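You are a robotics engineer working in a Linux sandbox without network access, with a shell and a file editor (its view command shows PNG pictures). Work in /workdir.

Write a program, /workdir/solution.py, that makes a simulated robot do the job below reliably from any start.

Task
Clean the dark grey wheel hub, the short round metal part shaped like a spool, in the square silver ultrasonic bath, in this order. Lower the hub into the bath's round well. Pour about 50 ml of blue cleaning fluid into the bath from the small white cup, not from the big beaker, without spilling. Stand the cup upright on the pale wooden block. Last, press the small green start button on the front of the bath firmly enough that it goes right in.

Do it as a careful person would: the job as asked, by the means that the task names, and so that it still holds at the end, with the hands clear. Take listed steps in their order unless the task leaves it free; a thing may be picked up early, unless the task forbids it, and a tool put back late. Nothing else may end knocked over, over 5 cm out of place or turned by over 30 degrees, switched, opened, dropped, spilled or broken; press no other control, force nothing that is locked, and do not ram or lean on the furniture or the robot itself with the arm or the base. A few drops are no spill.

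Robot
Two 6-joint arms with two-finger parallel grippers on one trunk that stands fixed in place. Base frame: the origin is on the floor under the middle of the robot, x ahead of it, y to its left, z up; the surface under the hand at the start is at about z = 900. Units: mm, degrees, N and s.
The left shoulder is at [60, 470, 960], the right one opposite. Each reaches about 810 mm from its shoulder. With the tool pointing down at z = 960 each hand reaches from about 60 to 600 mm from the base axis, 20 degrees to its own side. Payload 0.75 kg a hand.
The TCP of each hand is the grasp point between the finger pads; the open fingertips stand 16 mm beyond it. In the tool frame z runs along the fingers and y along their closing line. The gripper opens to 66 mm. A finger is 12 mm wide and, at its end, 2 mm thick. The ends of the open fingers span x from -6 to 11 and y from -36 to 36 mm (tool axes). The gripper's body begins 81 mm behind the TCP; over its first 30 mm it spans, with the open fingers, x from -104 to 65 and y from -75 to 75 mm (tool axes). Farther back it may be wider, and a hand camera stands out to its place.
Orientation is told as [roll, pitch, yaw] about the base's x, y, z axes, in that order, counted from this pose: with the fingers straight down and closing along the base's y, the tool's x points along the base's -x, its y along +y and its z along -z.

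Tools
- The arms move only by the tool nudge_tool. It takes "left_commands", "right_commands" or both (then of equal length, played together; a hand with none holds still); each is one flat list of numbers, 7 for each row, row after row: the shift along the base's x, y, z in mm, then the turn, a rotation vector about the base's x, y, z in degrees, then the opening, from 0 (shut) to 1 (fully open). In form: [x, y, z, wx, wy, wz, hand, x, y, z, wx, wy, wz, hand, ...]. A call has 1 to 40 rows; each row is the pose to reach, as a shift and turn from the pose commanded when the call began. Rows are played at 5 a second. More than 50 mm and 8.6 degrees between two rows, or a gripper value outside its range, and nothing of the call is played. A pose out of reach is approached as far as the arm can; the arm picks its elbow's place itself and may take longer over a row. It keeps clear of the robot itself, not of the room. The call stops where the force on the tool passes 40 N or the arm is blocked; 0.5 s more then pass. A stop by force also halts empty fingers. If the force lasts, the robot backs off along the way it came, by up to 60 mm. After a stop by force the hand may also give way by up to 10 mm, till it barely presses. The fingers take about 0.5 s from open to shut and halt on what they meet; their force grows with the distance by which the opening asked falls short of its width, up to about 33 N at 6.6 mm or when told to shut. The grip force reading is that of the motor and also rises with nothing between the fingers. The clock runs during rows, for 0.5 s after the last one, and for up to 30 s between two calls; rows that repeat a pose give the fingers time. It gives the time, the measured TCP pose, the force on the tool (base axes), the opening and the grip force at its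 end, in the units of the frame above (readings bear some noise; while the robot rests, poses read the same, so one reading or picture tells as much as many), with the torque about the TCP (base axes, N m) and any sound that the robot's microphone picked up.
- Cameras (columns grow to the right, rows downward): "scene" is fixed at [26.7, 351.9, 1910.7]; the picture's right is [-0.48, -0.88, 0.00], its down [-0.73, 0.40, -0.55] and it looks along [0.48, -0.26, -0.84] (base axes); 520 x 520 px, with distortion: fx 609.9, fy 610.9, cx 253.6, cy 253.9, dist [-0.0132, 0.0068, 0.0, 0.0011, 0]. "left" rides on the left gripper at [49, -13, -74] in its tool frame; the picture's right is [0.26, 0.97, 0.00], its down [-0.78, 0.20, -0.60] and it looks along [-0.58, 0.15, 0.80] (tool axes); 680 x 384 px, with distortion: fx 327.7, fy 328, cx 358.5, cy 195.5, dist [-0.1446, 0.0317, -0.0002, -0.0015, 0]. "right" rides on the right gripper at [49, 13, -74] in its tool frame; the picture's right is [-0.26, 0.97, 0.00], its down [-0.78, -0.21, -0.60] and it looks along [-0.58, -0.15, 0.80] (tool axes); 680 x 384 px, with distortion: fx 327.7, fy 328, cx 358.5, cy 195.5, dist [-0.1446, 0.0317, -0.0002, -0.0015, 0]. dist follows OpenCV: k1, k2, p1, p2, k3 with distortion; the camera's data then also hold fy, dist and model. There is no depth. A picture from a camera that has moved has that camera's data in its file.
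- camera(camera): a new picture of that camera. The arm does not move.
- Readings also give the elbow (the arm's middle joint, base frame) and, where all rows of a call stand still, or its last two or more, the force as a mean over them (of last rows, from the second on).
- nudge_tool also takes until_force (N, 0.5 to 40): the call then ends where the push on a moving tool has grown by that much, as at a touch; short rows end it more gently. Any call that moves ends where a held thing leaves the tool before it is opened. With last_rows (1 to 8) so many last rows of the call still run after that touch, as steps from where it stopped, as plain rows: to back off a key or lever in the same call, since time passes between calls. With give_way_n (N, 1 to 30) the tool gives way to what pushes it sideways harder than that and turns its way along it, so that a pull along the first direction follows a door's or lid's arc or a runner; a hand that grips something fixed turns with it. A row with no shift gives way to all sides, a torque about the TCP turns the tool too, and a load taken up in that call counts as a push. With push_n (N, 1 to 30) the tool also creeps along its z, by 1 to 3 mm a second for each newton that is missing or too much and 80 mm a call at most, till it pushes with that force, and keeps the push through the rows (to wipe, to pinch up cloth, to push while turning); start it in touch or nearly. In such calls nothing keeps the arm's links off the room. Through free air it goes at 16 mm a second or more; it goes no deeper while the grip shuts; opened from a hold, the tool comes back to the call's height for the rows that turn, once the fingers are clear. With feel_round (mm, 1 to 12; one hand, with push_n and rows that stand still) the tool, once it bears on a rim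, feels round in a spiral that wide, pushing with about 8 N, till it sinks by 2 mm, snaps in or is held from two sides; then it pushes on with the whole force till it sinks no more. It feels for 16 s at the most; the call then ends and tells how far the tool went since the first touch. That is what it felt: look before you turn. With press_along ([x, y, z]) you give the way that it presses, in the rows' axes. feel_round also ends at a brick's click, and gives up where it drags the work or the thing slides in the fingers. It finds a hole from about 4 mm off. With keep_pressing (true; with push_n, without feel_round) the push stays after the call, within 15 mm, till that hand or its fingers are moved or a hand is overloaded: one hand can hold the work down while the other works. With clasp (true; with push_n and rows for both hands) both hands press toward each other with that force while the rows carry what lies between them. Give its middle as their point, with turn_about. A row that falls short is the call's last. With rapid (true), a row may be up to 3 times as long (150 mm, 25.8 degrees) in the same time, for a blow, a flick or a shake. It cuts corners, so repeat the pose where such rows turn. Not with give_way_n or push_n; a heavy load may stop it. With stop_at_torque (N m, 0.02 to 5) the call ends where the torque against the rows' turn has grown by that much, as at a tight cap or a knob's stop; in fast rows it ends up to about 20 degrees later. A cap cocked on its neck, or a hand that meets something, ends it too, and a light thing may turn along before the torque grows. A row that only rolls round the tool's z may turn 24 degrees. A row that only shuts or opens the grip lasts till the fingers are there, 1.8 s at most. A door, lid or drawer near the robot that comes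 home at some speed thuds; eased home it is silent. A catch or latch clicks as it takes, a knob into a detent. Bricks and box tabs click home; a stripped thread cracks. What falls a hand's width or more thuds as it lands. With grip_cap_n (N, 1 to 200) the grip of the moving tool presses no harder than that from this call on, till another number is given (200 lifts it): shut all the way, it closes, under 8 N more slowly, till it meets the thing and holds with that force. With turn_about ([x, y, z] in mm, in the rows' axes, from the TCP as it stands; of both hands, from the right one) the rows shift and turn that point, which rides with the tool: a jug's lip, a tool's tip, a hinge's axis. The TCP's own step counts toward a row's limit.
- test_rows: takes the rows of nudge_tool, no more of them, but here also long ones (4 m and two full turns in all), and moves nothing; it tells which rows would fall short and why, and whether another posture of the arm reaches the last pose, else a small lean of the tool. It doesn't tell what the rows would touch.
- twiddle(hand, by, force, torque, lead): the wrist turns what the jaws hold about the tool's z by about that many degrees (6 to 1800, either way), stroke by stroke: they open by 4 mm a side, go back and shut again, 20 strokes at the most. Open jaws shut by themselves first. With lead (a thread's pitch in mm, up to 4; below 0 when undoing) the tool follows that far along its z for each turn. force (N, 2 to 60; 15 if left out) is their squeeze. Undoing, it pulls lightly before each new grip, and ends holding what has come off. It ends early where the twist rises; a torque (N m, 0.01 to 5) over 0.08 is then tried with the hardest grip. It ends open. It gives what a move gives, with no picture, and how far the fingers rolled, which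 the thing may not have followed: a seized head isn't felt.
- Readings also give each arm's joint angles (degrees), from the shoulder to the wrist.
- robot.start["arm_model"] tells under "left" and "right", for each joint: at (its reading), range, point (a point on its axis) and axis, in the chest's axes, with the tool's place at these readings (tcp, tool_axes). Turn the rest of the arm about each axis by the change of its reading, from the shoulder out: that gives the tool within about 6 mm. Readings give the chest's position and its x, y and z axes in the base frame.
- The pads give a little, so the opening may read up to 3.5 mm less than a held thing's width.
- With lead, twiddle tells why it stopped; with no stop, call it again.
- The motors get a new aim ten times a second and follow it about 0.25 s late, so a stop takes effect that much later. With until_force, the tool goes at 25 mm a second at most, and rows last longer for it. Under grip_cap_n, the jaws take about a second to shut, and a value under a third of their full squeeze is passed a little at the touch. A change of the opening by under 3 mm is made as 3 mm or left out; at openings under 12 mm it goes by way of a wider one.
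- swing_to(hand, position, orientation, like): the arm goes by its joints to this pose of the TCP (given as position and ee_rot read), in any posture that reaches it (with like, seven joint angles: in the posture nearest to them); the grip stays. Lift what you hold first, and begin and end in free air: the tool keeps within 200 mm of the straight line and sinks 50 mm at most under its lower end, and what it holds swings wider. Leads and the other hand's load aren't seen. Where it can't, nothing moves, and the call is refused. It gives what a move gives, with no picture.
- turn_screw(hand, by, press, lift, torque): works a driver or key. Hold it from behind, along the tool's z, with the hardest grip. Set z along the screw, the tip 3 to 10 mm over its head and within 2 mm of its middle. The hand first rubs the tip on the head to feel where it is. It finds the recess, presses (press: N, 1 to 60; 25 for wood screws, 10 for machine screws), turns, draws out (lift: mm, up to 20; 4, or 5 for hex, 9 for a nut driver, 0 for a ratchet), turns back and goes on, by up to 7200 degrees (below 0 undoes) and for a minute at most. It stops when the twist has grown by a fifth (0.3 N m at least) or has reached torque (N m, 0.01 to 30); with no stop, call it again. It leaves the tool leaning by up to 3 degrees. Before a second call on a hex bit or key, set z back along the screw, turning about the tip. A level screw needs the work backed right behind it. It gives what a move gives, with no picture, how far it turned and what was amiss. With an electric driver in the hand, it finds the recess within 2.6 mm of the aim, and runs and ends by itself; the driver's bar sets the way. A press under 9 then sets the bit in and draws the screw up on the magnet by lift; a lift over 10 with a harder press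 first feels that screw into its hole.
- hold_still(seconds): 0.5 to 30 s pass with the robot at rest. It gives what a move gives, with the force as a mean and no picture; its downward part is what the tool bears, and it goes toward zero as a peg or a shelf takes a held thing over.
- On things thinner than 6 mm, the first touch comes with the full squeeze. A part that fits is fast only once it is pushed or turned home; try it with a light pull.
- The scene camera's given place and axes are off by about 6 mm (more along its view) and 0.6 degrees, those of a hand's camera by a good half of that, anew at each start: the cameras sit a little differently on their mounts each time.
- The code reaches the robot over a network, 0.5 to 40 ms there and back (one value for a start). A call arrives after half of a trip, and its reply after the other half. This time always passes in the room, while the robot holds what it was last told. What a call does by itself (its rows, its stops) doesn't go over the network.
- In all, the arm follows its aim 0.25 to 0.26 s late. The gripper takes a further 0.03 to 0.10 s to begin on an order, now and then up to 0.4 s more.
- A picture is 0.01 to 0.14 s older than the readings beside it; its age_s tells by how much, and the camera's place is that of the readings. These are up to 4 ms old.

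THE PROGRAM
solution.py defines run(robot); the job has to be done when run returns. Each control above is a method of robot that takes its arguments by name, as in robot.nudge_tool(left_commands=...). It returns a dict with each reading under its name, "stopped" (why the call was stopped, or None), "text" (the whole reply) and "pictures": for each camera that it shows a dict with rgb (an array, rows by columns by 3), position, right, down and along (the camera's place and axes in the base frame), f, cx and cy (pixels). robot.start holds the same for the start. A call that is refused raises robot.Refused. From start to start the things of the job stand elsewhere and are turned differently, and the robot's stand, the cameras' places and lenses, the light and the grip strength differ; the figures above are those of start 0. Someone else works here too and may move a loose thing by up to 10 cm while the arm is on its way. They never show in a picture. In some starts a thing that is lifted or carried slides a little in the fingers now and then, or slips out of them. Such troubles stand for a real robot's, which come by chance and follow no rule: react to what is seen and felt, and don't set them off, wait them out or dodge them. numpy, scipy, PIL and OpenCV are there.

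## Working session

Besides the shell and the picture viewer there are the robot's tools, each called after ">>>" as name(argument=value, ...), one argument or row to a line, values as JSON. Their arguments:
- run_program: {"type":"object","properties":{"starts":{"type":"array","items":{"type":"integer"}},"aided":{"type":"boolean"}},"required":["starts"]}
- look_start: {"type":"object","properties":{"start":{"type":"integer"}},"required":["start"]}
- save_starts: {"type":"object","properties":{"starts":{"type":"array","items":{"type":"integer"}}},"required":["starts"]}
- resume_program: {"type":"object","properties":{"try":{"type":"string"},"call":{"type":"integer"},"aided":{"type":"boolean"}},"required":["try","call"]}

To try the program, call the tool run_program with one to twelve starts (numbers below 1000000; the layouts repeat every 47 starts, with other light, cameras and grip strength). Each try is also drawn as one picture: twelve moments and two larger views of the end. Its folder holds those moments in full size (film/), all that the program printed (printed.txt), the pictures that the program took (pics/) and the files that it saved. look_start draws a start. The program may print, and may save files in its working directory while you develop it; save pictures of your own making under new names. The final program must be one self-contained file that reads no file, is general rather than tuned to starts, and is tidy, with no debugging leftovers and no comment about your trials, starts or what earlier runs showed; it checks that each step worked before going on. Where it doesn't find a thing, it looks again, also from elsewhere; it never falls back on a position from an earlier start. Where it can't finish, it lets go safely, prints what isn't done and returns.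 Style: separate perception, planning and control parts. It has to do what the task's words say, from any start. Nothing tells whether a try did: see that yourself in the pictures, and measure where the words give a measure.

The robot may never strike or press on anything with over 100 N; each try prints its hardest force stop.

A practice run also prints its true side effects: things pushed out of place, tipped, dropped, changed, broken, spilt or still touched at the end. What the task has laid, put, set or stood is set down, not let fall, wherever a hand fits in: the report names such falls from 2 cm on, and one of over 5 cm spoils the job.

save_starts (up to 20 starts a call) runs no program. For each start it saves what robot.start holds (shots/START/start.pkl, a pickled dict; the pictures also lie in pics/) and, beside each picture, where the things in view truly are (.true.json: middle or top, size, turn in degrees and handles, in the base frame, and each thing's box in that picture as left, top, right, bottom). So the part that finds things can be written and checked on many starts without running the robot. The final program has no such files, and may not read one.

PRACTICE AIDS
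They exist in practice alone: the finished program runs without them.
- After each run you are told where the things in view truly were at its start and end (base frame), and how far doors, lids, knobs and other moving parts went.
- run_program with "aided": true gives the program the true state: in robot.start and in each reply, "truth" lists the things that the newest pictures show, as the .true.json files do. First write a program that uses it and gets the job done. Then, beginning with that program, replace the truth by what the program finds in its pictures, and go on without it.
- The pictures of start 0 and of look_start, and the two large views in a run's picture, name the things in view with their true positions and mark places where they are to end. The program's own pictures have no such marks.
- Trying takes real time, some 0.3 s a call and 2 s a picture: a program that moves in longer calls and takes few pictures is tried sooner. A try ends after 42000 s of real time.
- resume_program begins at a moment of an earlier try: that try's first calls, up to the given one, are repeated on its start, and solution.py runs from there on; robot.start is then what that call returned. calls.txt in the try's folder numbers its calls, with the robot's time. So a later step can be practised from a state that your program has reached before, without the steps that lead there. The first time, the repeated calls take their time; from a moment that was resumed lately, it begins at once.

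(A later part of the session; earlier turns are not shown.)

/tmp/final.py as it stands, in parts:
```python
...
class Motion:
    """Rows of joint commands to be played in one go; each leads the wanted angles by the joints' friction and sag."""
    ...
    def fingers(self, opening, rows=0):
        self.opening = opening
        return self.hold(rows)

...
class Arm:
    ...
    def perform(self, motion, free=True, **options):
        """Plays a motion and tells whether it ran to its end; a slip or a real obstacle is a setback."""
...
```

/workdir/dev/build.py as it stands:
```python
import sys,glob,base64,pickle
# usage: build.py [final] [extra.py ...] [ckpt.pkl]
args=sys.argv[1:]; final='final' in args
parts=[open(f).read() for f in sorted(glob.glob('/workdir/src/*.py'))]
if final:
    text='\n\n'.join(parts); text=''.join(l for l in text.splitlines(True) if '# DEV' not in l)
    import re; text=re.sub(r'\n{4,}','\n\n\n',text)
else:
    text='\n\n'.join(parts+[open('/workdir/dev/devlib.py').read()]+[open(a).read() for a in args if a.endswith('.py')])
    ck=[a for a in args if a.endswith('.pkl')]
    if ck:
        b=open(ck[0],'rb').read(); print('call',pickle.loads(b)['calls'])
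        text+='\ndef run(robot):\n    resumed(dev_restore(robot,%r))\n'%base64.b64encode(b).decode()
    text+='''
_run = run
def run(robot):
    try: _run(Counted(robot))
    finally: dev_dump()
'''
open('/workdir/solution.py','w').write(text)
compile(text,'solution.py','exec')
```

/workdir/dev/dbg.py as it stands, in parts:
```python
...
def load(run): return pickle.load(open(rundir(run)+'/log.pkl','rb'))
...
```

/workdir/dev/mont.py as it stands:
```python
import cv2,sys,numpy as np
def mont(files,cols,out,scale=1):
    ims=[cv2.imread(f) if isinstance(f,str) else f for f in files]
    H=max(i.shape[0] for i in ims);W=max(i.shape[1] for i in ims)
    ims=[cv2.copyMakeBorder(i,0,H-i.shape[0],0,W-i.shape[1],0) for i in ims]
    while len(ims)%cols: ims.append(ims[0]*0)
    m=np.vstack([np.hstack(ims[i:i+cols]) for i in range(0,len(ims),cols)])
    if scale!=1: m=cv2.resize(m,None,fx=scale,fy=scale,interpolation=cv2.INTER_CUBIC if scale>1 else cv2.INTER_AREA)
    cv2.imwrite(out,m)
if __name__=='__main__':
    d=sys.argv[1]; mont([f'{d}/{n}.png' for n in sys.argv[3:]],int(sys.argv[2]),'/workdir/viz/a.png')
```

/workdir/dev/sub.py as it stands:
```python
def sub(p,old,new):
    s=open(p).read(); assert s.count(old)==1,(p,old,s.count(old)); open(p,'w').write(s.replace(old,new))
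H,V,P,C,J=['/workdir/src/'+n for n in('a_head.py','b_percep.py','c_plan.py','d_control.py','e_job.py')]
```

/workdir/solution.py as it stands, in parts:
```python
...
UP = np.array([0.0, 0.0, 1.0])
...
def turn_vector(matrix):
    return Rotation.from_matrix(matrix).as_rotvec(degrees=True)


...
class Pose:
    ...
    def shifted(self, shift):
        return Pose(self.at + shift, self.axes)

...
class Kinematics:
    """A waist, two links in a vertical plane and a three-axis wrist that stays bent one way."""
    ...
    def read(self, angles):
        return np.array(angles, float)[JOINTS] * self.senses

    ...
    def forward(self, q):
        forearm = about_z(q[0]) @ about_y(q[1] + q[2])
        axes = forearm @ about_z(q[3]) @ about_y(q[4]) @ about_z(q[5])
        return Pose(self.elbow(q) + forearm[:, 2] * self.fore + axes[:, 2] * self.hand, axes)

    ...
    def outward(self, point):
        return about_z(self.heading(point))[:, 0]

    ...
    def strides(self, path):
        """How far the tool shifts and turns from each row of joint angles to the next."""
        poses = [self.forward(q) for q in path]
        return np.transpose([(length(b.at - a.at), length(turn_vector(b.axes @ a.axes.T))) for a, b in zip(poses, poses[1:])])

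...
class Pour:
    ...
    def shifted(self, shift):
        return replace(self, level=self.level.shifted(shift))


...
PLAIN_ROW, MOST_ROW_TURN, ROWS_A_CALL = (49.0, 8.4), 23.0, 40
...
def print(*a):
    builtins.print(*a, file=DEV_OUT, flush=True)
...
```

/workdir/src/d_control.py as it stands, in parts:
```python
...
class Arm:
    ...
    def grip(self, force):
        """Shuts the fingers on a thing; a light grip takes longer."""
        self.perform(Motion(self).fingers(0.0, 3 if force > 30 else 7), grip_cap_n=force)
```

```bash
cd /workdir && cat > dev/replay.py <<'EOF'
# replay.py run raise_mm [nrows] : writes a solution.py that replays the call in which the hub was lost
exec(open('/workdir/dev/dbg.py').read())
L=load(sys.argv[1]); s0=pickle.load(open('/workdir/shots/0/start.pkl','rb')); K=Kinematics(s0,'left')
M=[e for e in L if e['kind']=='move' and e['side']=='left']
i=[k for k,e in enumerate(M) if 'left the tool' in (e['reply']['stopped'] or '')][0]
p0=K.forward(M[i-1]['cmd'][-1]); rows=[]; up=float(sys.argv[2]); n=int(sys.argv[3]) if len(sys.argv)>3 else 99
for k,c in enumerate(M[i]['cmd'][:n]):
    p=K.forward(c); s=min(1,(k+1)/5); p=p.shifted(s*up*(UP-0.55*K.outward(p.at)))
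    rows+=list(np.r_[p.at-p0.at,turn_vector(p.axes@p0.axes.T),0].round(3))
open('/workdir/solution.py','w').write('''import time
def run(robot):
    time.sleep(0.8)
    r=robot.nudge_tool(left_commands=%r, rapid=%r)
    print(r['t'],r['stopped'],r['left_position'],r['left_width'],r.get('heard'))
    for _ in range(2):
        r=robot.hold_still(seconds=1.0); print(r['t'],r['stopped'],r['left_position'],r['left_width'])
'''%([float(x) for x in rows], bool(np.any(K.strides([M[i-1]['cmd'][-1],*M[i]['cmd']]).max(1)>PLAIN_ROW))))
EOF
python3 dev/replay.py 46.970 0; cat solution.py | cut -c1-200
```

```text
import time
def run(robot):
    time.sleep(0.8)
    r=robot.nudge_tool(left_commands=[-3.707, 2.223, 37.075, -0.737, -1.304, 0.034, 0.0, -4.822, 2.987, 60.158, -0.732, -1.307, 0.077, 0.0, -6.281, 3.975, 89.518, -0.73, -1.309, 0.135, 0.0, -8.091, 5.
    print(r['t'],r['stopped'],r['left_position'],r['left_width'],r.get('heard'))
    for _ in range(2):
        r=robot.hold_still(seconds=1.0); print(r['t'],r['stopped'],r['left_position'],r['left_width'])
```

>>> resume_program(
  try="046_start970",
  call=68,
)

```text
start 970: the program ran to its end; ended at 81 s after 3 calls; force stops 0; side effects: hub shell was dropped, not set down; picture: runs/047_start970/film.png
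truly, at the start (base frame, mm): wheel hub with a proud bearing middle [345.0, 171.0, 922.0], turned -84.0 degrees; ultrasonic bath middle [698.0, 168.0, 970.0], turned -102.0 degrees; degreaser cup middle [352.0, 262.0, 935.0], turned 179.0 degrees; pine offcut middle [438.0, 1.0, 917.0], turned -80.0 degrees; ultrasonic bath start button middle [580.0, 127.0, 935.0], slid to -0.0 (shut 0.0, open 4.0); tarnished brass strip middle [329.0, -415.0, 906.0], turned 90.0 degrees; beaker of cleaning fluid middle [468.0, 430.0, 965.0], turned 90.0 degrees; oily rag middle [370.0, 344.0, 902.0], its own corners [[425.0, 317.0, 901.0], [423.0, 317.0, 903.0], [315.0, 319.0, 903.0], [316.0, 319.0, 901.0]], 72% lying open; greasy sprocket middle [360.0, -650.0, 901.0], turned 90.0 degrees; red charger lead middle [451.0, 615.0, 908.0]; red charger clip middle [488.0, 660.0, 946.0], turned 90.0 degrees; hub bearing middle [345.0, 171.0, 950.0], slid to 0.0 (shut 0.0, open 9.0); rusty steel bar middle [388.0, -200.0, 906.0], turned -90.0 degrees; black charger lead middle [451.0, 785.0, 908.0]; drill chuck middle [568.0, -800.0, 1243.0], turned to 0.0 degrees (shut 0.0, open 360.0); car charger dial middle [647.0, 658.0, 975.0], turned to 0.0 degrees (shut 0.0, open 140.0)
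truly, at the end (base frame, mm): wheel hub with a proud bearing middle [671.0, 202.0, 1007.0], turned -129.0 degrees; ultrasonic bath middle [698.0, 168.0, 970.0], turned -102.0 degrees; degreaser cup middle [352.0, 262.0, 935.0], turned 179.0 degrees; pine offcut middle [438.0, 1.0, 917.0], turned -80.0 degrees; ultrasonic bath start button middle [580.0, 127.0, 935.0], slid to -0.0 (shut 0.0, open 4.0); hub bearing middle [693.0, 186.0, 1006.0], slid to 0.0 (shut 0.0, open 9.0); ultrasonic bath plug middle [887.0, 200.0, 1080.0], turned -90.0 degrees; speaker strips drawer middle [817.0, 148.0, 1323.0], slid to 0.0 (shut 0.0, open 115.0); tarnished brass strip middle [329.0, -415.0, 906.0], turned 90.0 degrees; earth strips drawer middle [817.0, 262.0, 1323.0], slid to 0.0 (shut 0.0, open 115.0); ultrasonic bath cord middle [863.0, 167.0, 943.0]; lamp strips drawer middle [817.0, 148.0, 1395.0], slid to 0.0 (shut 0.0, open 115.0); speaker relays drawer middle [817.0, 262.0, 1395.0], slid to 0.0 (shut 0.0, open 115.0); rusty steel bar middle [388.0, -200.0, 906.0], turned -90.0 degrees; beaker of cleaning fluid middle [468.0, 430.0, 965.0], turned 90.0 degrees; 3 mm drills box middle [775.0, -19.0, 1398.0], turned -90.0 degrees
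truly, parts that move: ultrasonic bath start button slides from 0 (shut) to 4 (open) mm: -0 at the start, -0 to -0 on the way, -0 at the end; hub bearing slides from 0 (shut) to 9 (open) mm: 0 at the start, 0 to 0 on the way, 0 at the end; drill chuck turns from 0 (shut) to 360 (open) degrees: 0 at the start, 0 to 0 on the way, 0 at the end; car charger dial turns from 0 (shut) to 140 (open) degrees: 0 at the start, 0 to 0 on the way, 0 at the end; earth strips drawer slides from 0 (shut) to 115 (open) mm: 0 at the start, 0 to 0 on the way, 0 at the end; speaker strips drawer slides from 0 (shut) to 115 (open) mm: 0 at the start, 0 to 0 on the way, 0 at the end; speaker relays drawer slides from 0 (shut) to 115 (open) mm: 0 at the start, 0 to 0 on the way, 0 at the end; lamp strips drawer slides from 0 (shut) to 115 (open) mm: 0 at the start, 0 to 0 on the way, 0 at the end
77.5 stopped in row 12 (left hand): the held thing left the tool; the commanded pose is now the measured one [635.3, 193.8, 1147.9] 0.0 None
79.0 None [635.2, 193.8, 1147.9] 0.0
80.5 None [635.2, 193.8, 1147.9] 0.0
```

```bash
cd /workdir && python3 dev/replay.py 46.970 25
```

```text
(no output)
```

>>> resume_program(
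  try="046_start970",
  call=68,
)

```text
start 970: the program ran to its end; ended at 80 s after 3 calls; force stops 0; side effects: hub shell bearing is still touched; picture: runs/048_start970/film.png
truly, at the start (base frame, mm): wheel hub with a proud bearing middle [345.0, 171.0, 922.0], turned -84.0 degrees; ultrasonic bath middle [698.0, 168.0, 970.0], turned -102.0 degrees; degreaser cup middle [352.0, 262.0, 935.0], turned 179.0 degrees; pine offcut middle [438.0, 1.0, 917.0], turned -80.0 degrees; ultrasonic bath start button middle [580.0, 127.0, 935.0], slid to -0.0 (shut 0.0, open 4.0); tarnished brass strip middle [329.0, -415.0, 906.0], turned 90.0 degrees; beaker of cleaning fluid middle [468.0, 430.0, 965.0], turned 90.0 degrees; oily rag middle [370.0, 344.0, 902.0], its own corners [[425.0, 317.0, 901.0], [423.0, 317.0, 903.0], [315.0, 319.0, 903.0], [316.0, 319.0, 901.0]], 72% lying open; greasy sprocket middle [360.0, -650.0, 901.0], turned 90.0 degrees; red charger lead middle [451.0, 615.0, 908.0]; red charger clip middle [488.0, 660.0, 946.0], turned 90.0 degrees; hub bearing middle [345.0, 171.0, 950.0], slid to 0.0 (shut 0.0, open 9.0); rusty steel bar middle [388.0, -200.0, 906.0], turned -90.0 degrees; black charger lead middle [451.0, 785.0, 908.0]; drill chuck middle [568.0, -800.0, 1243.0], turned to 0.0 degrees (shut 0.0, open 360.0); car charger dial middle [647.0, 658.0, 975.0], turned to 0.0 degrees (shut 0.0, open 140.0)
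truly, at the end (base frame, mm): wheel hub with a proud bearing middle [631.0, 198.0, 1121.0], turned 12.0 degrees; ultrasonic bath middle [698.0, 168.0, 970.0], turned -102.0 degrees; degreaser cup middle [352.0, 262.0, 935.0], turned 179.0 degrees; pine offcut middle [438.0, 1.0, 917.0], turned -80.0 degrees; ultrasonic bath start button middle [580.0, 127.0, 935.0], slid to -0.0 (shut 0.0, open 4.0); hub bearing middle [629.0, 199.0, 1148.0], slid to 0.0 (shut 0.0, open 9.0); speaker strips drawer middle [817.0, 148.0, 1323.0], slid to 0.0 (shut 0.0, open 115.0); earth strips drawer middle [817.0, 262.0, 1323.0], slid to 0.0 (shut 0.0, open 115.0); tarnished brass strip middle [329.0, -415.0, 906.0], turned 90.0 degrees; ultrasonic bath plug middle [887.0, 200.0, 1080.0], turned -90.0 degrees; lamp strips drawer middle [817.0, 148.0, 1395.0], slid to 0.0 (shut 0.0, open 115.0); speaker relays drawer middle [817.0, 262.0, 1395.0], slid to 0.0 (shut 0.0, open 115.0); rusty steel bar middle [388.0, -200.0, 906.0], turned -90.0 degrees; ultrasonic bath cord middle [863.0, 167.0, 943.0]; beaker of cleaning fluid middle [468.0, 430.0, 965.0], turned 90.0 degrees; 3 mm drills box middle [775.0, -19.0, 1398.0], turned -90.0 degrees
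truly, parts that move: ultrasonic bath start button slides from 0 (shut) to 4 (open) mm: -0 at the start, -0 to -0 on the way, -0 at the end; hub bearing slides from 0 (shut) to 9 (open) mm: 0 at the start, 0 to 0 on the way, 0 at the end; drill chuck turns from 0 (shut) to 360 (open) degrees: 0 at the start, 0 to 0 on the way, 0 at the end; car charger dial turns from 0 (shut) to 140 (open) degrees: 0 at the start, 0 to 0 on the way, 0 at the end; bench polisher switch turns from -14 (shut) to 14 (open) degrees: -14 at the start, -14 to -14 on the way, -14 at the end; wire wheel and mop turns from 0 (shut) to 360 (open) degrees: 0 at the start, 0 to 0 on the way, 0 at the end; speaker strips drawer slides from 0 (shut) to 115 (open) mm: 0 at the start, 0 to 0 on the way, 0 at the end; earth strips drawer slides from 0 (shut) to 115 (open) mm: 0 at the start, 0 to 0 on the way, 0 at the end
76.8 None [623.6, 199.4, 1164.6] 29.2 None
78.3 None [623.6, 199.4, 1164.6] 29.2
79.8 None [623.6, 199.4, 1164.6] 29.2
```

```bash
cd /workdir && cat > dev/replay2.py <<'EOF'
exec(open('/workdir/dev/dbg.py').read())
L=load(sys.argv[1]); s0=pickle.load(open('/workdir/shots/0/start.pkl','rb')); K=Kinematics(s0,'left')
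M=[e for e in L if e['kind']=='move' and e['side']=='left']
i=[k for k,e in enumerate(M) if 'left the tool' in (e['reply']['stopped'] or '')][0]
P=[K.forward(c) for c in [M[i-1]['cmd'][-1],*M[i]['cmd']]]; cuts=[0]+[int(a) for a in sys.argv[2:]]; calls=[]
for a,b in zip(cuts,cuts[1:]):
    calls.append([float(x) for p in P[a+1:b+1] for x in np.r_[p.at-P[a].at,turn_vector(p.axes@P[a].axes.T),0].round(3)])
open('/workdir/solution.py','w').write('''import time
def run(robot):
    time.sleep(0.8)
    for rows in %r:
        r=robot.nudge_tool(left_commands=rows)
        c=robot.camera(camera='right'); h=[t for t in c.get('truth') or [] if t['name'].startswith('wheel hub')]
        print(r['t'],r['stopped'],r['left_position'],r['left_width'],r['left_force'],r.get('heard'),[(t['centre'],t['foot_top_z']) for t in h])
'''%calls)
EOF
python3 dev/replay2.py 46.970 5 6 7 8 9 10 12
```

```text
(no output)
```

>>> resume_program(
  try="046_start970",
  call=68,
  aided=true,
)

```text
start 970: the program ran to its end; ended at 80 s after 14 calls; force stops 0; side effects: hub shell bearing is still touched; picture: runs/049_start970/film.png
truly, at the start (base frame, mm): wheel hub with a proud bearing middle [345.0, 171.0, 922.0], turned -84.0 degrees; ultrasonic bath middle [698.0, 168.0, 970.0], turned -102.0 degrees; degreaser cup middle [352.0, 262.0, 935.0], turned 179.0 degrees; pine offcut middle [438.0, 1.0, 917.0], turned -80.0 degrees; ultrasonic bath start button middle [580.0, 127.0, 935.0], slid to -0.0 (shut 0.0, open 4.0); tarnished brass strip middle [329.0, -415.0, 906.0], turned 90.0 degrees; beaker of cleaning fluid middle [468.0, 430.0, 965.0], turned 90.0 degrees; oily rag middle [370.0, 344.0, 902.0], its own corners [[425.0, 317.0, 901.0],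 [423.0, 317.0, 903.0], [315.0, 319.0, 903.0], [316.0, 319.0, 901.0]], 72% lying open; greasy sprocket middle [360.0, -650.0, 901.0], turned 90.0 degrees; red charger lead middle [451.0, 615.0, 908.0]; red charger clip middle [488.0, 660.0, 946.0], turned 90.0 degrees; hub bearing middle [345.0, 171.0, 950.0], slid to 0.0 (shut 0.0, open 9.0); rusty steel bar middle [388.0, -200.0, 906.0], turned -90.0 degrees; black charger lead middle [451.0, 785.0, 908.0]; drill chuck middle [568.0, -800.0, 1243.0], turned to 0.0 degrees (shut 0.0, open 360.0); car charger dial middle [647.0, 658.0, 975.0], turned to 0.0 degrees (shut 0.0, open 140.0)
truly, at the end (base frame, mm): wheel hub with a proud bearing middle [643.0, 192.0, 1095.0], turned 13.0 degrees; ultrasonic bath middle [698.0, 168.0, 970.0], turned -102.0 degrees; degreaser cup middle [352.0, 262.0, 935.0], turned 179.0 degrees; pine offcut middle [438.0, 1.0, 917.0], turned -80.0 degrees; ultrasonic bath start button middle [580.0, 127.0, 935.0], slid to -0.0 (shut 0.0, open 4.0); hub bearing middle [641.0, 193.0, 1122.0], slid to 0.0 (shut 0.0, open 9.0); ultrasonic bath plug middle [887.0, 200.0, 1080.0], turned -90.0 degrees; tarnished brass strip middle [329.0, -415.0, 906.0], turned 90.0 degrees; speaker strips drawer middle [817.0, 148.0, 1323.0], slid to 0.0 (shut 0.0, open 115.0); earth strips drawer middle [817.0, 262.0, 1323.0], slid to 0.0 (shut 0.0, open 115.0); ultrasonic bath cord middle [863.0, 167.0, 943.0]; rusty steel bar middle [388.0, -200.0, 906.0], turned -90.0 degrees; lamp strips drawer middle [817.0, 148.0, 1395.0], slid to 0.0 (shut 0.0, open 115.0); speaker relays drawer middle [817.0, 262.0, 1395.0], slid to 0.0 (shut 0.0, open 115.0); beaker of cleaning fluid middle [468.0, 430.0, 965.0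], turned 90.0 degrees; 3 mm drills box middle [775.0, -19.0, 1398.0], turned -90.0 degrees
truly, parts that move: ultrasonic bath start button slides from 0 (shut) to 4 (open) mm: -0 at the start, -0 to -0 on the way, -0 at the end; hub bearing slides from 0 (shut) to 9 (open) mm: 0 at the start, 0 to 0 on the way, 0 at the end; drill chuck turns from 0 (shut) to 360 (open) degrees: 0 at the start, 0 to 0 on the way, 0 at the end; car charger dial turns from 0 (shut) to 140 (open) degrees: 0 at the start, 0 to 0 on the way, 0 at the end; bench polisher switch turns from -14 (shut) to 14 (open) degrees: -14 at the start, -14 to -14 on the way, -14 at the end; wire wheel and mop turns from 0 (shut) to 360 (open) degrees: 0 at the start, 0 to 0 on the way, 0 at the end; earth strips drawer slides from 0 (shut) to 115 (open) mm: 0 at the start, 0 to 0 on the way, 0 at the end; speaker strips drawer slides from 0 (shut) to 115 (open) mm: 0 at the start, 0 to 0 on the way, 0 at the end
75.4 None [520.4, 206.7, 1134.9] 29.2 [-15.4, 9.9, -14.0] None [([523.0, 206.0, 1092.0], [1069.0, 1115.0])]
76.1 None [556.4, 199.4, 1137.6] 29.2 [-19.7, 9.4, -15.5] None [([561.0, 199.0, 1094.0], [1071.0, 1117.0])]
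76.8 None [585.8, 197.6, 1138.9] 29.2 [-21.2, 12.0, -16.8] None [([592.0, 196.0, 1096.0], [1071.0, 1121.0])]
77.9 None [609.1, 194.5, 1139.2] 29.2 [-24.8, 13.6, -18.1] None [([616.0, 193.0, 1096.0], [1070.0, 1122.0])]
78.6 None [621.1, 193.4, 1138.7] 29.2 [-25.8, 14.7, -18.9] None [([628.0, 192.0, 1096.0], [1069.0, 1122.0])]
79.5 None [630.5, 192.2, 1140.0] 29.2 [-20.0, 10.9, -13.1] None [([638.0, 191.0, 1097.0], [1070.0, 1124.0])]
80.4 None [635.3, 193.1, 1138.4] 29.2 [-24.1, 13.3, -15.9] None [([643.0, 192.0, 1095.0], [1068.0, 1123.0])]
```

```bash
cd /workdir && ls runs/047_start970/film runs/047_start970; grep -o "rapid=[A-Za-z]*" runs/047_start970/solution.py
```

```text
runs/047_start970:
calls.txt
film
film.png
pics
printed.txt
solution.py

runs/047_start970/film:
00_0s.png
01_10s.png
02_23s.png
03_28s.png
04_34s.png
05_39s.png
06_51s.png
07_56s.png
08_62s.png
09_67s.png
10_79s.png
11_81s.png
rapid=False
```

```bash
cd /workdir && sed -i "s/(t\['centre'\],t\['foot_top_z'\])/(t['centre'],t['foot_top_z'],t.get('tilt'))/" dev/replay2.py && python3 dev/replay2.py 46.970 8 12
```

```text
(no output)
```

>>> resume_program(
  try="046_start970",
  call=68,
  aided=true,
)

```text
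start 970: the program ran to its end; ended at 77 s after 4 calls; force stops 0; side effects: hub shell bearing is still touched; picture: runs/050_start970/film.png
truly, at the start (base frame, mm): wheel hub with a proud bearing middle [345.0, 171.0, 922.0], turned -84.0 degrees; ultrasonic bath middle [698.0, 168.0, 970.0], turned -102.0 degrees; degreaser cup middle [352.0, 262.0, 935.0], turned 179.0 degrees; pine offcut middle [438.0, 1.0, 917.0], turned -80.0 degrees; ultrasonic bath start button middle [580.0, 127.0, 935.0], slid to -0.0 (shut 0.0, open 4.0); tarnished brass strip middle [329.0, -415.0, 906.0], turned 90.0 degrees; beaker of cleaning fluid middle [468.0, 430.0, 965.0], turned 90.0 degrees; oily rag middle [370.0, 344.0, 902.0], its own corners [[425.0, 317.0, 901.0], [423.0, 317.0, 903.0], [315.0, 319.0, 903.0], [316.0, 319.0, 901.0]], 72% lying open; greasy sprocket middle [360.0, -650.0, 901.0], turned 90.0 degrees; red charger lead middle [451.0, 615.0, 908.0]; red charger clip middle [488.0, 660.0, 946.0], turned 90.0 degrees; hub bearing middle [345.0, 171.0, 950.0], slid to 0.0 (shut 0.0, open 9.0); rusty steel bar middle [388.0, -200.0, 906.0], turned -90.0 degrees; black charger lead middle [451.0, 785.0, 908.0]; drill chuck middle [568.0, -800.0, 1243.0], turned to 0.0 degrees (shut 0.0, open 360.0); car charger dial middle [647.0, 658.0, 975.0], turned to 0.0 degrees (shut 0.0, open 140.0)
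truly, at the end (base frame, mm): wheel hub with a proud bearing middle [644.0, 192.0, 1096.0], turned 12.0 degrees; ultrasonic bath middle [698.0, 168.0, 970.0], turned -102.0 degrees; degreaser cup middle [352.0, 262.0, 935.0], turned 179.0 degrees; pine offcut middle [438.0, 1.0, 917.0], turned -80.0 degrees; ultrasonic bath start button middle [580.0, 127.0, 935.0], slid to -0.0 (shut 0.0, open 4.0); hub bearing middle [642.0, 193.0, 1123.0], slid to 0.0 (shut 0.0, open 9.0); ultrasonic bath plug middle [887.0, 200.0, 1080.0], turned -90.0 degrees; tarnished brass strip middle [329.0, -415.0, 906.0], turned 90.0 degrees; speaker strips drawer middle [817.0, 148.0, 1323.0], slid to 0.0 (shut 0.0, open 115.0); earth strips drawer middle [817.0, 262.0, 1323.0], slid to 0.0 (shut 0.0, open 115.0); ultrasonic bath cord middle [863.0, 167.0, 943.0]; rusty steel bar middle [388.0, -200.0, 906.0], turned -90.0 degrees; lamp strips drawer middle [817.0, 148.0, 1395.0], slid to 0.0 (shut 0.0, open 115.0); speaker relays drawer middle [817.0, 262.0, 1395.0], slid to 0.0 (shut 0.0, open 115.0); beaker of cleaning fluid middle [468.0, 430.0, 965.0], turned 90.0 degrees; 3 mm drills box middle [775.0, -19.0, 1398.0], turned -90.0 degrees
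truly, parts that move: ultrasonic bath start button slides from 0 (shut) to 4 (open) mm: -0 at the start, -0 to -0 on the way, -0 at the end; hub bearing slides from 0 (shut) to 9 (open) mm: 0 at the start, 0 to 0 on the way, 0 at the end; drill chuck turns from 0 (shut) to 360 (open) degrees: 0 at the start, 0 to 0 on the way, 0 at the end; car charger dial turns from 0 (shut) to 140 (open) degrees: 0 at the start, 0 to 0 on the way, 0 at the end; bench polisher switch turns from -14 (shut) to 14 (open) degrees: -14 at the start, -14 to -14 on the way, -14 at the end; wire wheel and mop turns from 0 (shut) to 360 (open) degrees: 0 at the start, 0 to 0 on the way, 0 at the end; speaker strips drawer slides from 0 (shut) to 115 (open) mm: 0 at the start, 0 to 0 on the way, 0 at the end; earth strips drawer slides from 0 (shut) to 115 (open) mm: 0 at the start, 0 to 0 on the way, 0 at the end
76.0 None [607.9, 195.7, 1137.7] 29.2 [-24.0, 13.5, -18.1] None [([614.0, 194.0, 1095.0], [1069.0, 1120.0], 4)]
77.4 None [636.5, 193.2, 1139.6] 29.2 [-23.3, 10.6, -14.7] None [([644.0, 192.0, 1096.0], [1069.0, 1124.0], 6)]
```

```bash
cd /workdir && sed 's/p=K.forward(c); s=min(1,(k+1)\/5); p=p.shifted(s\*up\*(UP-0.55\*K.outward(p.at)))/s=min(1,(k+1)\/5); p=K.forward(c+s*np.array([0,-1.3,0,0,-2,0])); print((p.at-K.forward(c).at).round(0),end="")/' dev/replay.py > /tmp/replay3.py && python3 /tmp/replay3.py 46.970 0
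```

```text
[ 1. -0.  3.][ 1. -1.  7.][ 1. -1. 10.][ 1. -1. 13.][ 1. -0. 16.][ 1. -1. 17.][ 0. -1. 18.][ 0. -1. 19.][ 0. -1. 19.][ 0. -1. 19.][ 0. -0. 19.][ 0. -0. 19.]
```

>>> resume_program(
  try="046_start970",
  call=68,
)

```text
start 970: the program ran to its end; ended at 80 s after 3 calls; force stops 0; side effects: hub shell bearing is still touched; picture: runs/051_start970/film.png
truly, at the start (base frame, mm): wheel hub with a proud bearing middle [345.0, 171.0, 922.0], turned -84.0 degrees; ultrasonic bath middle [698.0, 168.0, 970.0], turned -102.0 degrees; degreaser cup middle [352.0, 262.0, 935.0], turned 179.0 degrees; pine offcut middle [438.0, 1.0, 917.0], turned -80.0 degrees; ultrasonic bath start button middle [580.0, 127.0, 935.0], slid to -0.0 (shut 0.0, open 4.0); tarnished brass strip middle [329.0, -415.0, 906.0], turned 90.0 degrees; beaker of cleaning fluid middle [468.0, 430.0, 965.0], turned 90.0 degrees; oily rag middle [370.0, 344.0, 902.0], its own corners [[425.0, 317.0, 901.0], [423.0, 317.0, 903.0], [315.0, 319.0, 903.0], [316.0, 319.0, 901.0]], 72% lying open; greasy sprocket middle [360.0, -650.0, 901.0], turned 90.0 degrees; red charger lead middle [451.0, 615.0, 908.0]; red charger clip middle [488.0, 660.0, 946.0], turned 90.0 degrees; hub bearing middle [345.0, 171.0, 950.0], slid to 0.0 (shut 0.0, open 9.0); rusty steel bar middle [388.0, -200.0, 906.0], turned -90.0 degrees; black charger lead middle [451.0, 785.0, 908.0]; drill chuck middle [568.0, -800.0, 1243.0], turned to 0.0 degrees (shut 0.0, open 360.0); car charger dial middle [647.0, 658.0, 975.0], turned to 0.0 degrees (shut 0.0, open 140.0)
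truly, at the end (base frame, mm): wheel hub with a proud bearing middle [646.0, 189.0, 1110.0], turned 12.0 degrees; ultrasonic bath middle [698.0, 168.0, 970.0], turned -102.0 degrees; degreaser cup middle [352.0, 262.0, 935.0], turned 179.0 degrees; pine offcut middle [438.0, 1.0, 917.0], turned -80.0 degrees; ultrasonic bath start button middle [580.0, 127.0, 935.0], slid to -0.0 (shut 0.0, open 4.0); hub bearing middle [643.0, 191.0, 1137.0], slid to 0.0 (shut 0.0, open 9.0); speaker strips drawer middle [817.0, 148.0, 1323.0], slid to 0.0 (shut 0.0, open 115.0); ultrasonic bath plug middle [887.0, 200.0, 1080.0], turned -90.0 degrees; earth strips drawer middle [817.0, 262.0, 1323.0], slid to 0.0 (shut 0.0, open 115.0); tarnished brass strip middle [329.0, -415.0, 906.0], turned 90.0 degrees; lamp strips drawer middle [817.0, 148.0, 1395.0], slid to 0.0 (shut 0.0, open 115.0); speaker relays drawer middle [817.0, 262.0, 1395.0], slid to 0.0 (shut 0.0, open 115.0); ultrasonic bath cord middle [863.0, 167.0, 943.0]; rusty steel bar middle [388.0, -200.0, 906.0], turned -90.0 degrees; 3 mm drills box middle [775.0, -19.0, 1398.0], turned -90.0 degrees; beaker of cleaning fluid middle [468.0, 430.0, 965.0], turned 90.0 degrees
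truly, parts that move: ultrasonic bath start button slides from 0 (shut) to 4 (open) mm: -0 at the start, -0 to -0 on the way, -0 at the end; hub bearing slides from 0 (shut) to 9 (open) mm: 0 at the start, 0 to 0 on the way, 0 at the end; drill chuck turns from 0 (shut) to 360 (open) degrees: 0 at the start, 0 to 0 on the way, 0 at the end; car charger dial turns from 0 (shut) to 140 (open) degrees: 0 at the start, 0 to 0 on the way, 0 at the end; bench polisher switch turns from -14 (shut) to 14 (open) degrees: -14 at the start, -14 to -14 on the way, -14 at the end; wire wheel and mop turns from 0 (shut) to 360 (open) degrees: 0 at the start, 0 to 0 on the way, 0 at the end; speaker strips drawer slides from 0 (shut) to 115 (open) mm: 0 at the start, 0 to 0 on the way, 0 at the end; earth strips drawer slides from 0 (shut) to 115 (open) mm: 0 at the start, 0 to 0 on the way, 0 at the end
76.8 None [636.8, 192.3, 1158.5] 28.8 None
78.3 None [636.8, 192.4, 1158.5] 28.8
79.8 None [636.8, 192.4, 1158.5] 28.8
```

```bash
cd /workdir && grep -h "^width" runs/04[36]*/out.txt runs/03[68]*/out.txt | awk '$2>45{print $2}' | sort -n | uniq -c | tr '\n' ';'; cat > /tmp/e.py <<'EOF'
exec(open('/workdir/dev/sub.py').read())
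sub(C,'''        """Shuts the fingers on a thing; a light grip takes longer."""
        self.perform(Motion(self).fingers(0.0, 3 if force > 30 else 7), grip_cap_n=force)''',
'''        """Shuts the fingers on a thing, with time for them to begin late; a light grip takes longer."""
        self.perform(Motion(self).fingers(0.0, 5 if force > 30 else 7), grip_cap_n=force)''')
EOF
python3 /tmp/e.py; echo; grep -n "def new_in_well" -A22 src/b_percep.py; cat runs/046_start970/printed.txt; tail -2 runs/046_start970/out.txt
```

```text
      1 57.5;      4 57.7;      1 57.8;      1 57.9;      7 58.0;      3 58.1;      4 58.2;      3 58.3;      1 58.4;      3 58.5;      3 58.6;      1 58.8;      3 58.9;      1 59.0;      4 59.1;
460:def new_in_well(before, after, bath):
461-    """Where something dark has come into the well between two pictures of a fixed camera; None if nothing has."""
462-    points = lattice(range(-64, 65, 4), range(-64, 65, 4), (WELL_FLOOR_Z,))
463-    points = bath.upright().place(points[np.linalg.norm(points[:, :2], axis=1) < 65])
464-    change = brightening(before, after, points + HUB_RADIUS * UP)
465-    darker = change < np.percentile(change, 60) - 0.3
466-    return standing(*points[darker].mean(0)) if darker.mean() > 0.1 else None
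467-
468-
469-def locate_held(view, shape, tool, grip):
470-    """A sighting of a thing in the hand, which may have slid between the fingers or swung about their closing line."""
471-    believed = tool @ grip.inverse()
472-    scale = view.scale(believed.place(shape.pivot))
473-
474-    def guesses():
475-        yield believed, np.divide(HELD_SPREAD, 8), 3
476-        yield believed, HELD_SPREAD, 4 * scale
477-        slides, ranked = lattice(range(-24, 25, 2), (0,), range(-24, 25, 2)) @ tool.axes.T, []
478-        slides = slides[np.linalg.norm(slides, axis=1) < 25]
479-        for swing in range(-30, 31, 6):
480-            swung = believed.nudged(np.r_[0, 0, 0, swing * tool.axes[:, 1]], grip.at)
481-            scores = edge_scores(view, shape, swung, swung.at + slides, scale)
482-            ranked += [(scores[k], swung.shifted(slides[k])) for k in np.argsort(-scores)[:4:3]]
  closed on 31.2
  closed on 30.8
  closed on 34.8
SETBACK 78.0 stopped in row 12 (left hand): the held thing left the tool; the commanded pose is now the measured one
POUR t 146.3 V 79.5 last 68.4
LEFT 31.9 poured 47.6 t 153.9
PRESS 0 [ 3.1  0.1 -6.6] True [-22.3, 15.5, -1.2] t 164.7
DONE t 166.6
Done: hub in the well, 48 ml poured, cup on the block, start button pressed.
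DONE t 166.6
```

```bash
cd /workdir && python3 dev/build.py final && grep -nE "dev_|DEV|say\(|truth|open\(|pickle" solution.py; python3 - <<'EOF'
import ast,re,collections
s=open('/workdir/solution.py').read(); t=ast.parse(s)
words=collections.Counter(re.findall(r'[A-Za-z_]\w*',s))
names=set()
for n in ast.walk(t):
    if isinstance(n,(ast.FunctionDef,ast.ClassDef)): names.add(n.name)
    if isinstance(n,ast.Name) and isinstance(n.ctx,ast.Store): names.add(n.id)
print('unused',[n for n in names if words[n]<2]); print(len(s.splitlines()),'lines; longest',max(map(len,s.splitlines())))
for f in ast.walk(t):
    if isinstance(f,ast.FunctionDef):
        st={n.id for n in ast.walk(f) if isinstance(n,ast.Name) and isinstance(n.ctx,ast.Store)}; ld={n.id for n in ast.walk(f) if isinstance(n,ast.Name) and isinstance(n.ctx,ast.Load)}
        if st-ld-{'_'}: print(f.name,st-ld)
EOF
grep -n "print(" solution.py; cp solution.py old/final3.py; rm -rf old/src_final3; cp -r src old/src_final3; md5sum solution.py; python3 -c "print([ (n, n%47) for n in range(4001,4046,4)])"
```

```text
unused ['__matmul__']
2142 lines; longest 130
2119:            print("Setback:", setback)
2140:            print("Not done:", "; ".join(name for name, _, _ in steps[done:]))
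2142:    print("Done: hub in the well, %.0f ml poured, cup on the block, start button pressed." % (job.full - job.volume))
5e133148dfb1c6088a7293f5cd1236b1  solution.py
[(4001, 6), (4005, 10), (4009, 14), (4013, 18), (4017, 22), (4021, 26), (4025, 30), (4029, 34), (4033, 38), (4037, 42), (4041, 46), (4045, 3)]
```

>>> run_program(
  starts=[4001,4005,4009,4013,4017,4021,4025,4029,4033,4037,4041,4045],
)

```text
start 4001: the program ran to its end; ended at 167 s after 106 calls; force stops 1, the hardest at 40 N; side effects: none; picture: runs/052_start4001/film.png
truly, at the start (base frame, mm): wheel hub with a proud bearing middle [251.0, 119.0, 922.0], turned 112.0 degrees; ultrasonic bath middle [627.0, 48.0, 970.0], turned -103.0 degrees; degreaser cup middle [415.0, -11.0, 935.0], turned -160.0 degrees; pine offcut middle [446.0, -209.0, 917.0], turned -92.0 degrees; ultrasonic bath start button middle [509.0, 8.0, 935.0], slid to -0.0 (shut 0.0, open 4.0); red charger clip middle [438.0, 510.0, 946.0], turned 90.0 degrees; red charger lead middle [401.0, 465.0, 908.0]; tarnished brass strip middle [279.0, -565.0, 906.0], turned 90.0 degrees; black charger clip middle [438.0, 590.0, 946.0], turned 90.0 degrees; rusty steel bar middle [338.0, -350.0, 906.0], turned -90.0 degrees; beaker of cleaning fluid middle [418.0, 280.0, 965.0], turned 90.0 degrees; black charger lead middle [401.0, 635.0, 908.0]; car charger dial middle [597.0, 508.0, 975.0], turned to 0.0 degrees (shut 0.0, open 140.0); bench polisher switch middle [565.0, -350.0, 934.0], turned to -14.0 degrees (shut -14.0, open 14.0); oily rag middle [320.0, 194.0, 902.0], its own corners [[375.0, 167.0, 901.0], [373.0, 167.0, 903.0], [265.0, 169.0, 903.0], [266.0, 169.0, 901.0]], 72% lying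 open; wire wheel and mop middle [638.0, -350.0, 1030.0], turned to 0.0 degrees (shut 0.0, open 360.0)
truly, at the end (base frame, mm): wheel hub with a proud bearing middle [598.0, 42.0, 996.0], turned 118.0 degrees; ultrasonic bath middle [629.0, 47.0, 970.0], turned -102.0 degrees; degreaser cup middle [442.0, -190.0, 969.0], turned -175.0 degrees; pine offcut middle [446.0, -209.0, 917.0], turned -92.0 degrees; ultrasonic bath start button middle [511.0, 6.0, 935.0], slid to -0.0 (shut 0.0, open 4.0); hub bearing middle [598.0, 42.0, 1024.0], slid to 0.0 (shut 0.0, open 9.0); oily rag middle [320.0, 194.0, 902.0], its own corners [[375.0, 167.0, 901.0], [373.0, 167.0, 903.0], [265.0, 169.0, 903.0], [266.0, 169.0, 901.0]], 72% lying open; rusty steel bar middle [338.0, -350.0, 906.0], turned -90.0 degrees; beaker of cleaning fluid middle [418.0, 280.0, 965.0], turned 90.0 degrees; tarnished brass strip middle [279.0, -565.0, 906.0], turned 90.0 degrees; bench polisher switch middle [565.0, -350.0, 934.0], turned to -14.0 degrees (shut -14.0, open 14.0); wire wheel and mop middle [638.0, -350.0, 1030.0], turned to -0.0 degrees (shut 0.0, open 360.0); ultrasonic bath cord middle [804.0, 31.0, 941.0]; ultrasonic bath plug middle [837.0, 50.0, 1080.0], turned -90.0 degrees; speaker strips drawer middle [767.0, -2.0, 1323.0], slid to 0.0 (shut 0.0, open 115.0); earth strips drawer middle [767.0, 112.0, 1323.0], slid to 0.0 (shut 0.0, open 115.0)
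truly, parts that move: ultrasonic bath start button slides from 0 (shut) to 4 (open) mm: -0 at the start, -0 to 4 on the way, -0 at the end; car charger dial turns from 0 (shut) to 140 (open) degrees: 0 at the start, 0 to 0 on the way, 0 at the end; bench polisher switch turns from -14 (shut) to 14 (open) degrees: -14 at the start, -14 to -14 on the way, -14 at the end; wire wheel and mop turns from 0 (shut) to 360 (open) degrees: 0 at the start, 0 to 0 on the way, -0 at the end; hub bearing slides from 0 (shut) to 9 (open) mm: 0 at the start, 0 to 0 on the way, 0 at the end; earth strips drawer slides from 0 (shut) to 115 (open) mm: 0 at the start, 0 to 0 on the way, 0 at the end; speaker relays drawer slides from 0 (shut) to 115 (open) mm: 0 at the start, 0 to 0 on the way, 0 at the end; speaker strips drawer slides from 0 (shut) to 115 (open) mm: 0 at the start, 0 to 0 on the way, 0 at the end
Done: hub in the well, 48 ml poured, cup on the block, start button pressed.

start 4005: the program ran to its end; ended at 118 s after 84 calls; force stops 0; side effects: none; picture: runs/052_start4005/film.png
truly, at the start (base frame, mm): wheel hub with a proud bearing middle [310.0, 259.0, 922.0], turned -48.0 degrees; ultrasonic bath middle [616.0, 250.0, 970.0], turned -90.0 degrees; degreaser cup middle [425.0, 111.0, 935.0], turned 88.0 degrees; pine offcut middle [449.0, -82.0, 917.0], turned -92.0 degrees; ultrasonic bath start button middle [510.0, 185.0, 935.0], slid to -0.0 (shut 0.0, open 4.0); beaker of cleaning fluid middle [418.0, 430.0, 965.0], turned 90.0 degrees; tarnished brass strip middle [279.0, -415.0, 906.0], turned 90.0 degrees; oily rag middle [320.0, 344.0, 902.0], its own corners [[375.0, 317.0, 901.0], [373.0, 317.0, 903.0], [265.0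, 319.0, 903.0], [266.0, 319.0, 901.0]], 72% lying open; hub bearing middle [310.0, 259.0, 950.0], slid to 0.0 (shut 0.0, open 9.0); red charger lead middle [401.0, 615.0, 908.0]; greasy sprocket middle [310.0, -650.0, 901.0], turned 90.0 degrees; rusty steel bar middle [338.0, -200.0, 906.0], turned -90.0 degrees; car charger dial middle [597.0, 658.0, 975.0], turned to 0.0 degrees (shut 0.0, open 140.0); black charger lead middle [401.0, 785.0, 908.0]; bench polisher switch middle [565.0, -200.0, 934.0], turned to -14.0 degrees (shut -14.0, open 14.0)
truly, at the end (base frame, mm): wheel hub with a proud bearing middle [602.0, 212.0, 996.0], turned -60.0 degrees; ultrasonic bath middle [617.0, 250.0, 970.0], turned -89.0 degrees; degreaser cup middle [448.0, -85.0, 969.0], turned 69.0 degrees; pine offcut middle [449.0, -82.0, 917.0], turned -92.0 degrees; ultrasonic bath start button middle [512.0, 184.0, 935.0], slid to -0.0 (shut 0.0, open 4.0); hub bearing middle [602.0, 212.0, 1024.0], slid to 0.0 (shut 0.0, open 9.0); oily rag middle [320.0, 344.0, 902.0], its own corners [[375.0, 317.0, 901.0], [373.0, 317.0, 903.0], [265.0, 319.0, 903.0], [266.0, 319.0, 901.0]], 72% lying open; beaker of cleaning fluid middle [418.0, 430.0, 965.0], turned 90.0 degrees; tarnished brass strip middle [279.0, -415.0, 906.0], turned 90.0 degrees; rusty steel bar middle [338.0, -200.0, 906.0], turned -90.0 degrees; ultrasonic bath cord middle [799.0, 224.0, 938.0]; bench polisher switch middle [565.0, -200.0, 934.0], turned to -14.0 degrees (shut -14.0, open 14.0); wire wheel and mop middle [638.0, -200.0, 1030.0], turned to 0.0 degrees (shut 0.0, open 360.0); ultrasonic bath plug middle [837.0, 200.0, 1080.0], turned -90.0 degrees; speaker strips drawer middle [767.0, 148.0, 1323.0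], slid to 0.0 (shut 0.0, open 115.0); earth strips drawer middle [767.0, 262.0, 1323.0], slid to 0.0 (shut 0.0, open 115.0)
truly, parts that move: ultrasonic bath start button slides from 0 (shut) to 4 (open) mm: -0 at the start, -0 to 4 on the way, -0 at the end; hub bearing slides from 0 (shut) to 9 (open) mm: 0 at the start, 0 to 0 on the way, 0 at the end; car charger dial turns from 0 (shut) to 140 (open) degrees: 0 at the start, 0 to 0 on the way, 0 at the end; bench polisher switch turns from -14 (shut) to 14 (open) degrees: -14 at the start, -14 to -14 on the way, -14 at the end; earth strips drawer slides from 0 (shut) to 115 (open) mm: 0 at the start, 0 to 0 on the way, 0 at the end; bell strips drawer slides from 0 (shut) to 115 (open) mm: 0 at the start, 0 to 0 on the way, 0 at the end; speaker strips drawer slides from 0 (shut) to 115 (open) mm: 0 at the start, 0 to 0 on the way, 0 at the end; speaker relays drawer slides from 0 (shut) to 115 (open) mm: 0 at the start, 0 to 0 on the way, 0 at the end
Done: hub in the well, 49 ml poured, cup on the block, start button pressed.

start 4009: the program ran to its end; ended at 114 s after 83 calls; force stops 0; side effects: none; picture: runs/052_start4009/film.png
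truly, at the start (base frame, mm): wheel hub with a proud bearing middle [302.0, 170.0, 922.0], turned -161.0 degrees; ultrasonic bath middle [557.0, 145.0, 970.0], turned -83.0 degrees; degreaser cup middle [263.0, 33.0, 935.0], turned 132.0 degrees; pine offcut middle [450.0, -93.0, 917.0], turned -173.0 degrees; ultrasonic bath start button middle [459.0, 67.0, 935.0], slid to -0.0 (shut 0.0, open 4.0); tarnished brass strip middle [279.0, -515.0, 906.0], turned 90.0 degrees; red charger clip middle [438.0, 560.0, 946.0], turned 90.0 degrees; beaker of cleaning fluid middle [418.0, 330.0, 965.0], turned 90.0 degrees; red charger lead middle [401.0, 515.0, 908.0]; black charger clip middle [438.0, 640.0, 946.0], turned 90.0 degrees; rusty steel bar middle [338.0, -300.0, 906.0], turned -90.0 degrees; oily rag middle [320.0, 244.0, 902.0], its own corners [[375.0, 217.0, 901.0], [373.0, 217.0, 903.0], [265.0, 219.0, 903.0], [266.0, 219.0, 901.0]], 72% lying open; black charger lead middle [401.0, 685.0, 908.0]; car charger dial middle [597.0, 558.0, 975.0], turned to 0.0 degrees (shut 0.0, open 140.0); hub bearing middle [302.0, 170.0, 950.0], slid to 0.0 (shut 0.0, open 9.0); greasy sprocket middle [310.0, -750.0, 901.0], turned 90.0 degrees
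truly, at the end (base frame, mm): wheel hub with a proud bearing middle [534.0, 111.0, 996.0], turned -160.0 degrees; ultrasonic bath middle [557.0, 145.0, 970.0], turned -83.0 degrees; degreaser cup middle [449.0, -95.0, 969.0], turned 134.0 degrees; pine offcut middle [450.0, -93.0, 917.0], turned -173.0 degrees; ultrasonic bath start button middle [460.0, 67.0, 935.0], slid to -0.0 (shut 0.0, open 4.0); hub bearing middle [534.0, 111.0, 1024.0], slid to 0.0 (shut 0.0, open 9.0); oily rag middle [320.0, 244.0, 902.0], its own corners [[375.0, 217.0, 901.0], [373.0, 217.0, 903.0], [265.0, 219.0, 903.0], [266.0, 219.0, 901.0]], 72% lying open; rusty steel bar middle [338.0, -300.0, 906.0], turned -90.0 degrees; beaker of cleaning fluid middle [418.0, 330.0, 965.0], turned 90.0 degrees; tarnished brass strip middle [279.0, -515.0, 906.0], turned 90.0 degrees; bench polisher switch middle [565.0, -300.0, 934.0], turned to -14.0 degrees (shut -14.0, open 14.0); wire wheel and mop middle [638.0, -300.0, 1030.0], turned to 0.0 degrees (shut 0.0, open 360.0); ultrasonic bath cord middle [761.0, 131.0, 940.0]; ultrasonic bath plug middle [837.0, 100.0, 1080.0], turned -90.0 degrees
truly, parts that move: ultrasonic bath start button slides from 0 (shut) to 4 (open) mm: -0 at the start, -0 to 4 on the way, -0 at the end; car charger dial turns from 0 (shut) to 140 (open) degrees: 0 at the start, 0 to 0 on the way, 0 at the end; hub bearing slides from 0 (shut) to 9 (open) mm: 0 at the start, 0 to 0 on the way, 0 at the end; bench polisher switch turns from -14 (shut) to 14 (open) degrees: -14 at the start, -14 to -14 on the way, -14 at the end; wire wheel and mop turns from 0 (shut) to 360 (open) degrees: 0 at the start, 0 to 0 on the way, 0 at the end; earth strips drawer slides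 from 0 (shut) to 115 (open) mm: 0 at the start, 0 to 0 on the way, 0 at the end; speaker strips drawer slides from 0 (shut) to 115 (open) mm: 0 at the start, 0 to 0 on the way, 0 at the end; bell strips drawer slides from 0 (shut) to 115 (open) mm: 0 at the start, 0 to 0 on the way, 0 at the end
Done: hub in the well, 49 ml poured, cup on the block, start button pressed.

start 4013: the program ran to its end; ended at 127 s after 88 calls; force stops 0; side effects: none; picture: runs/052_start4013/film.png
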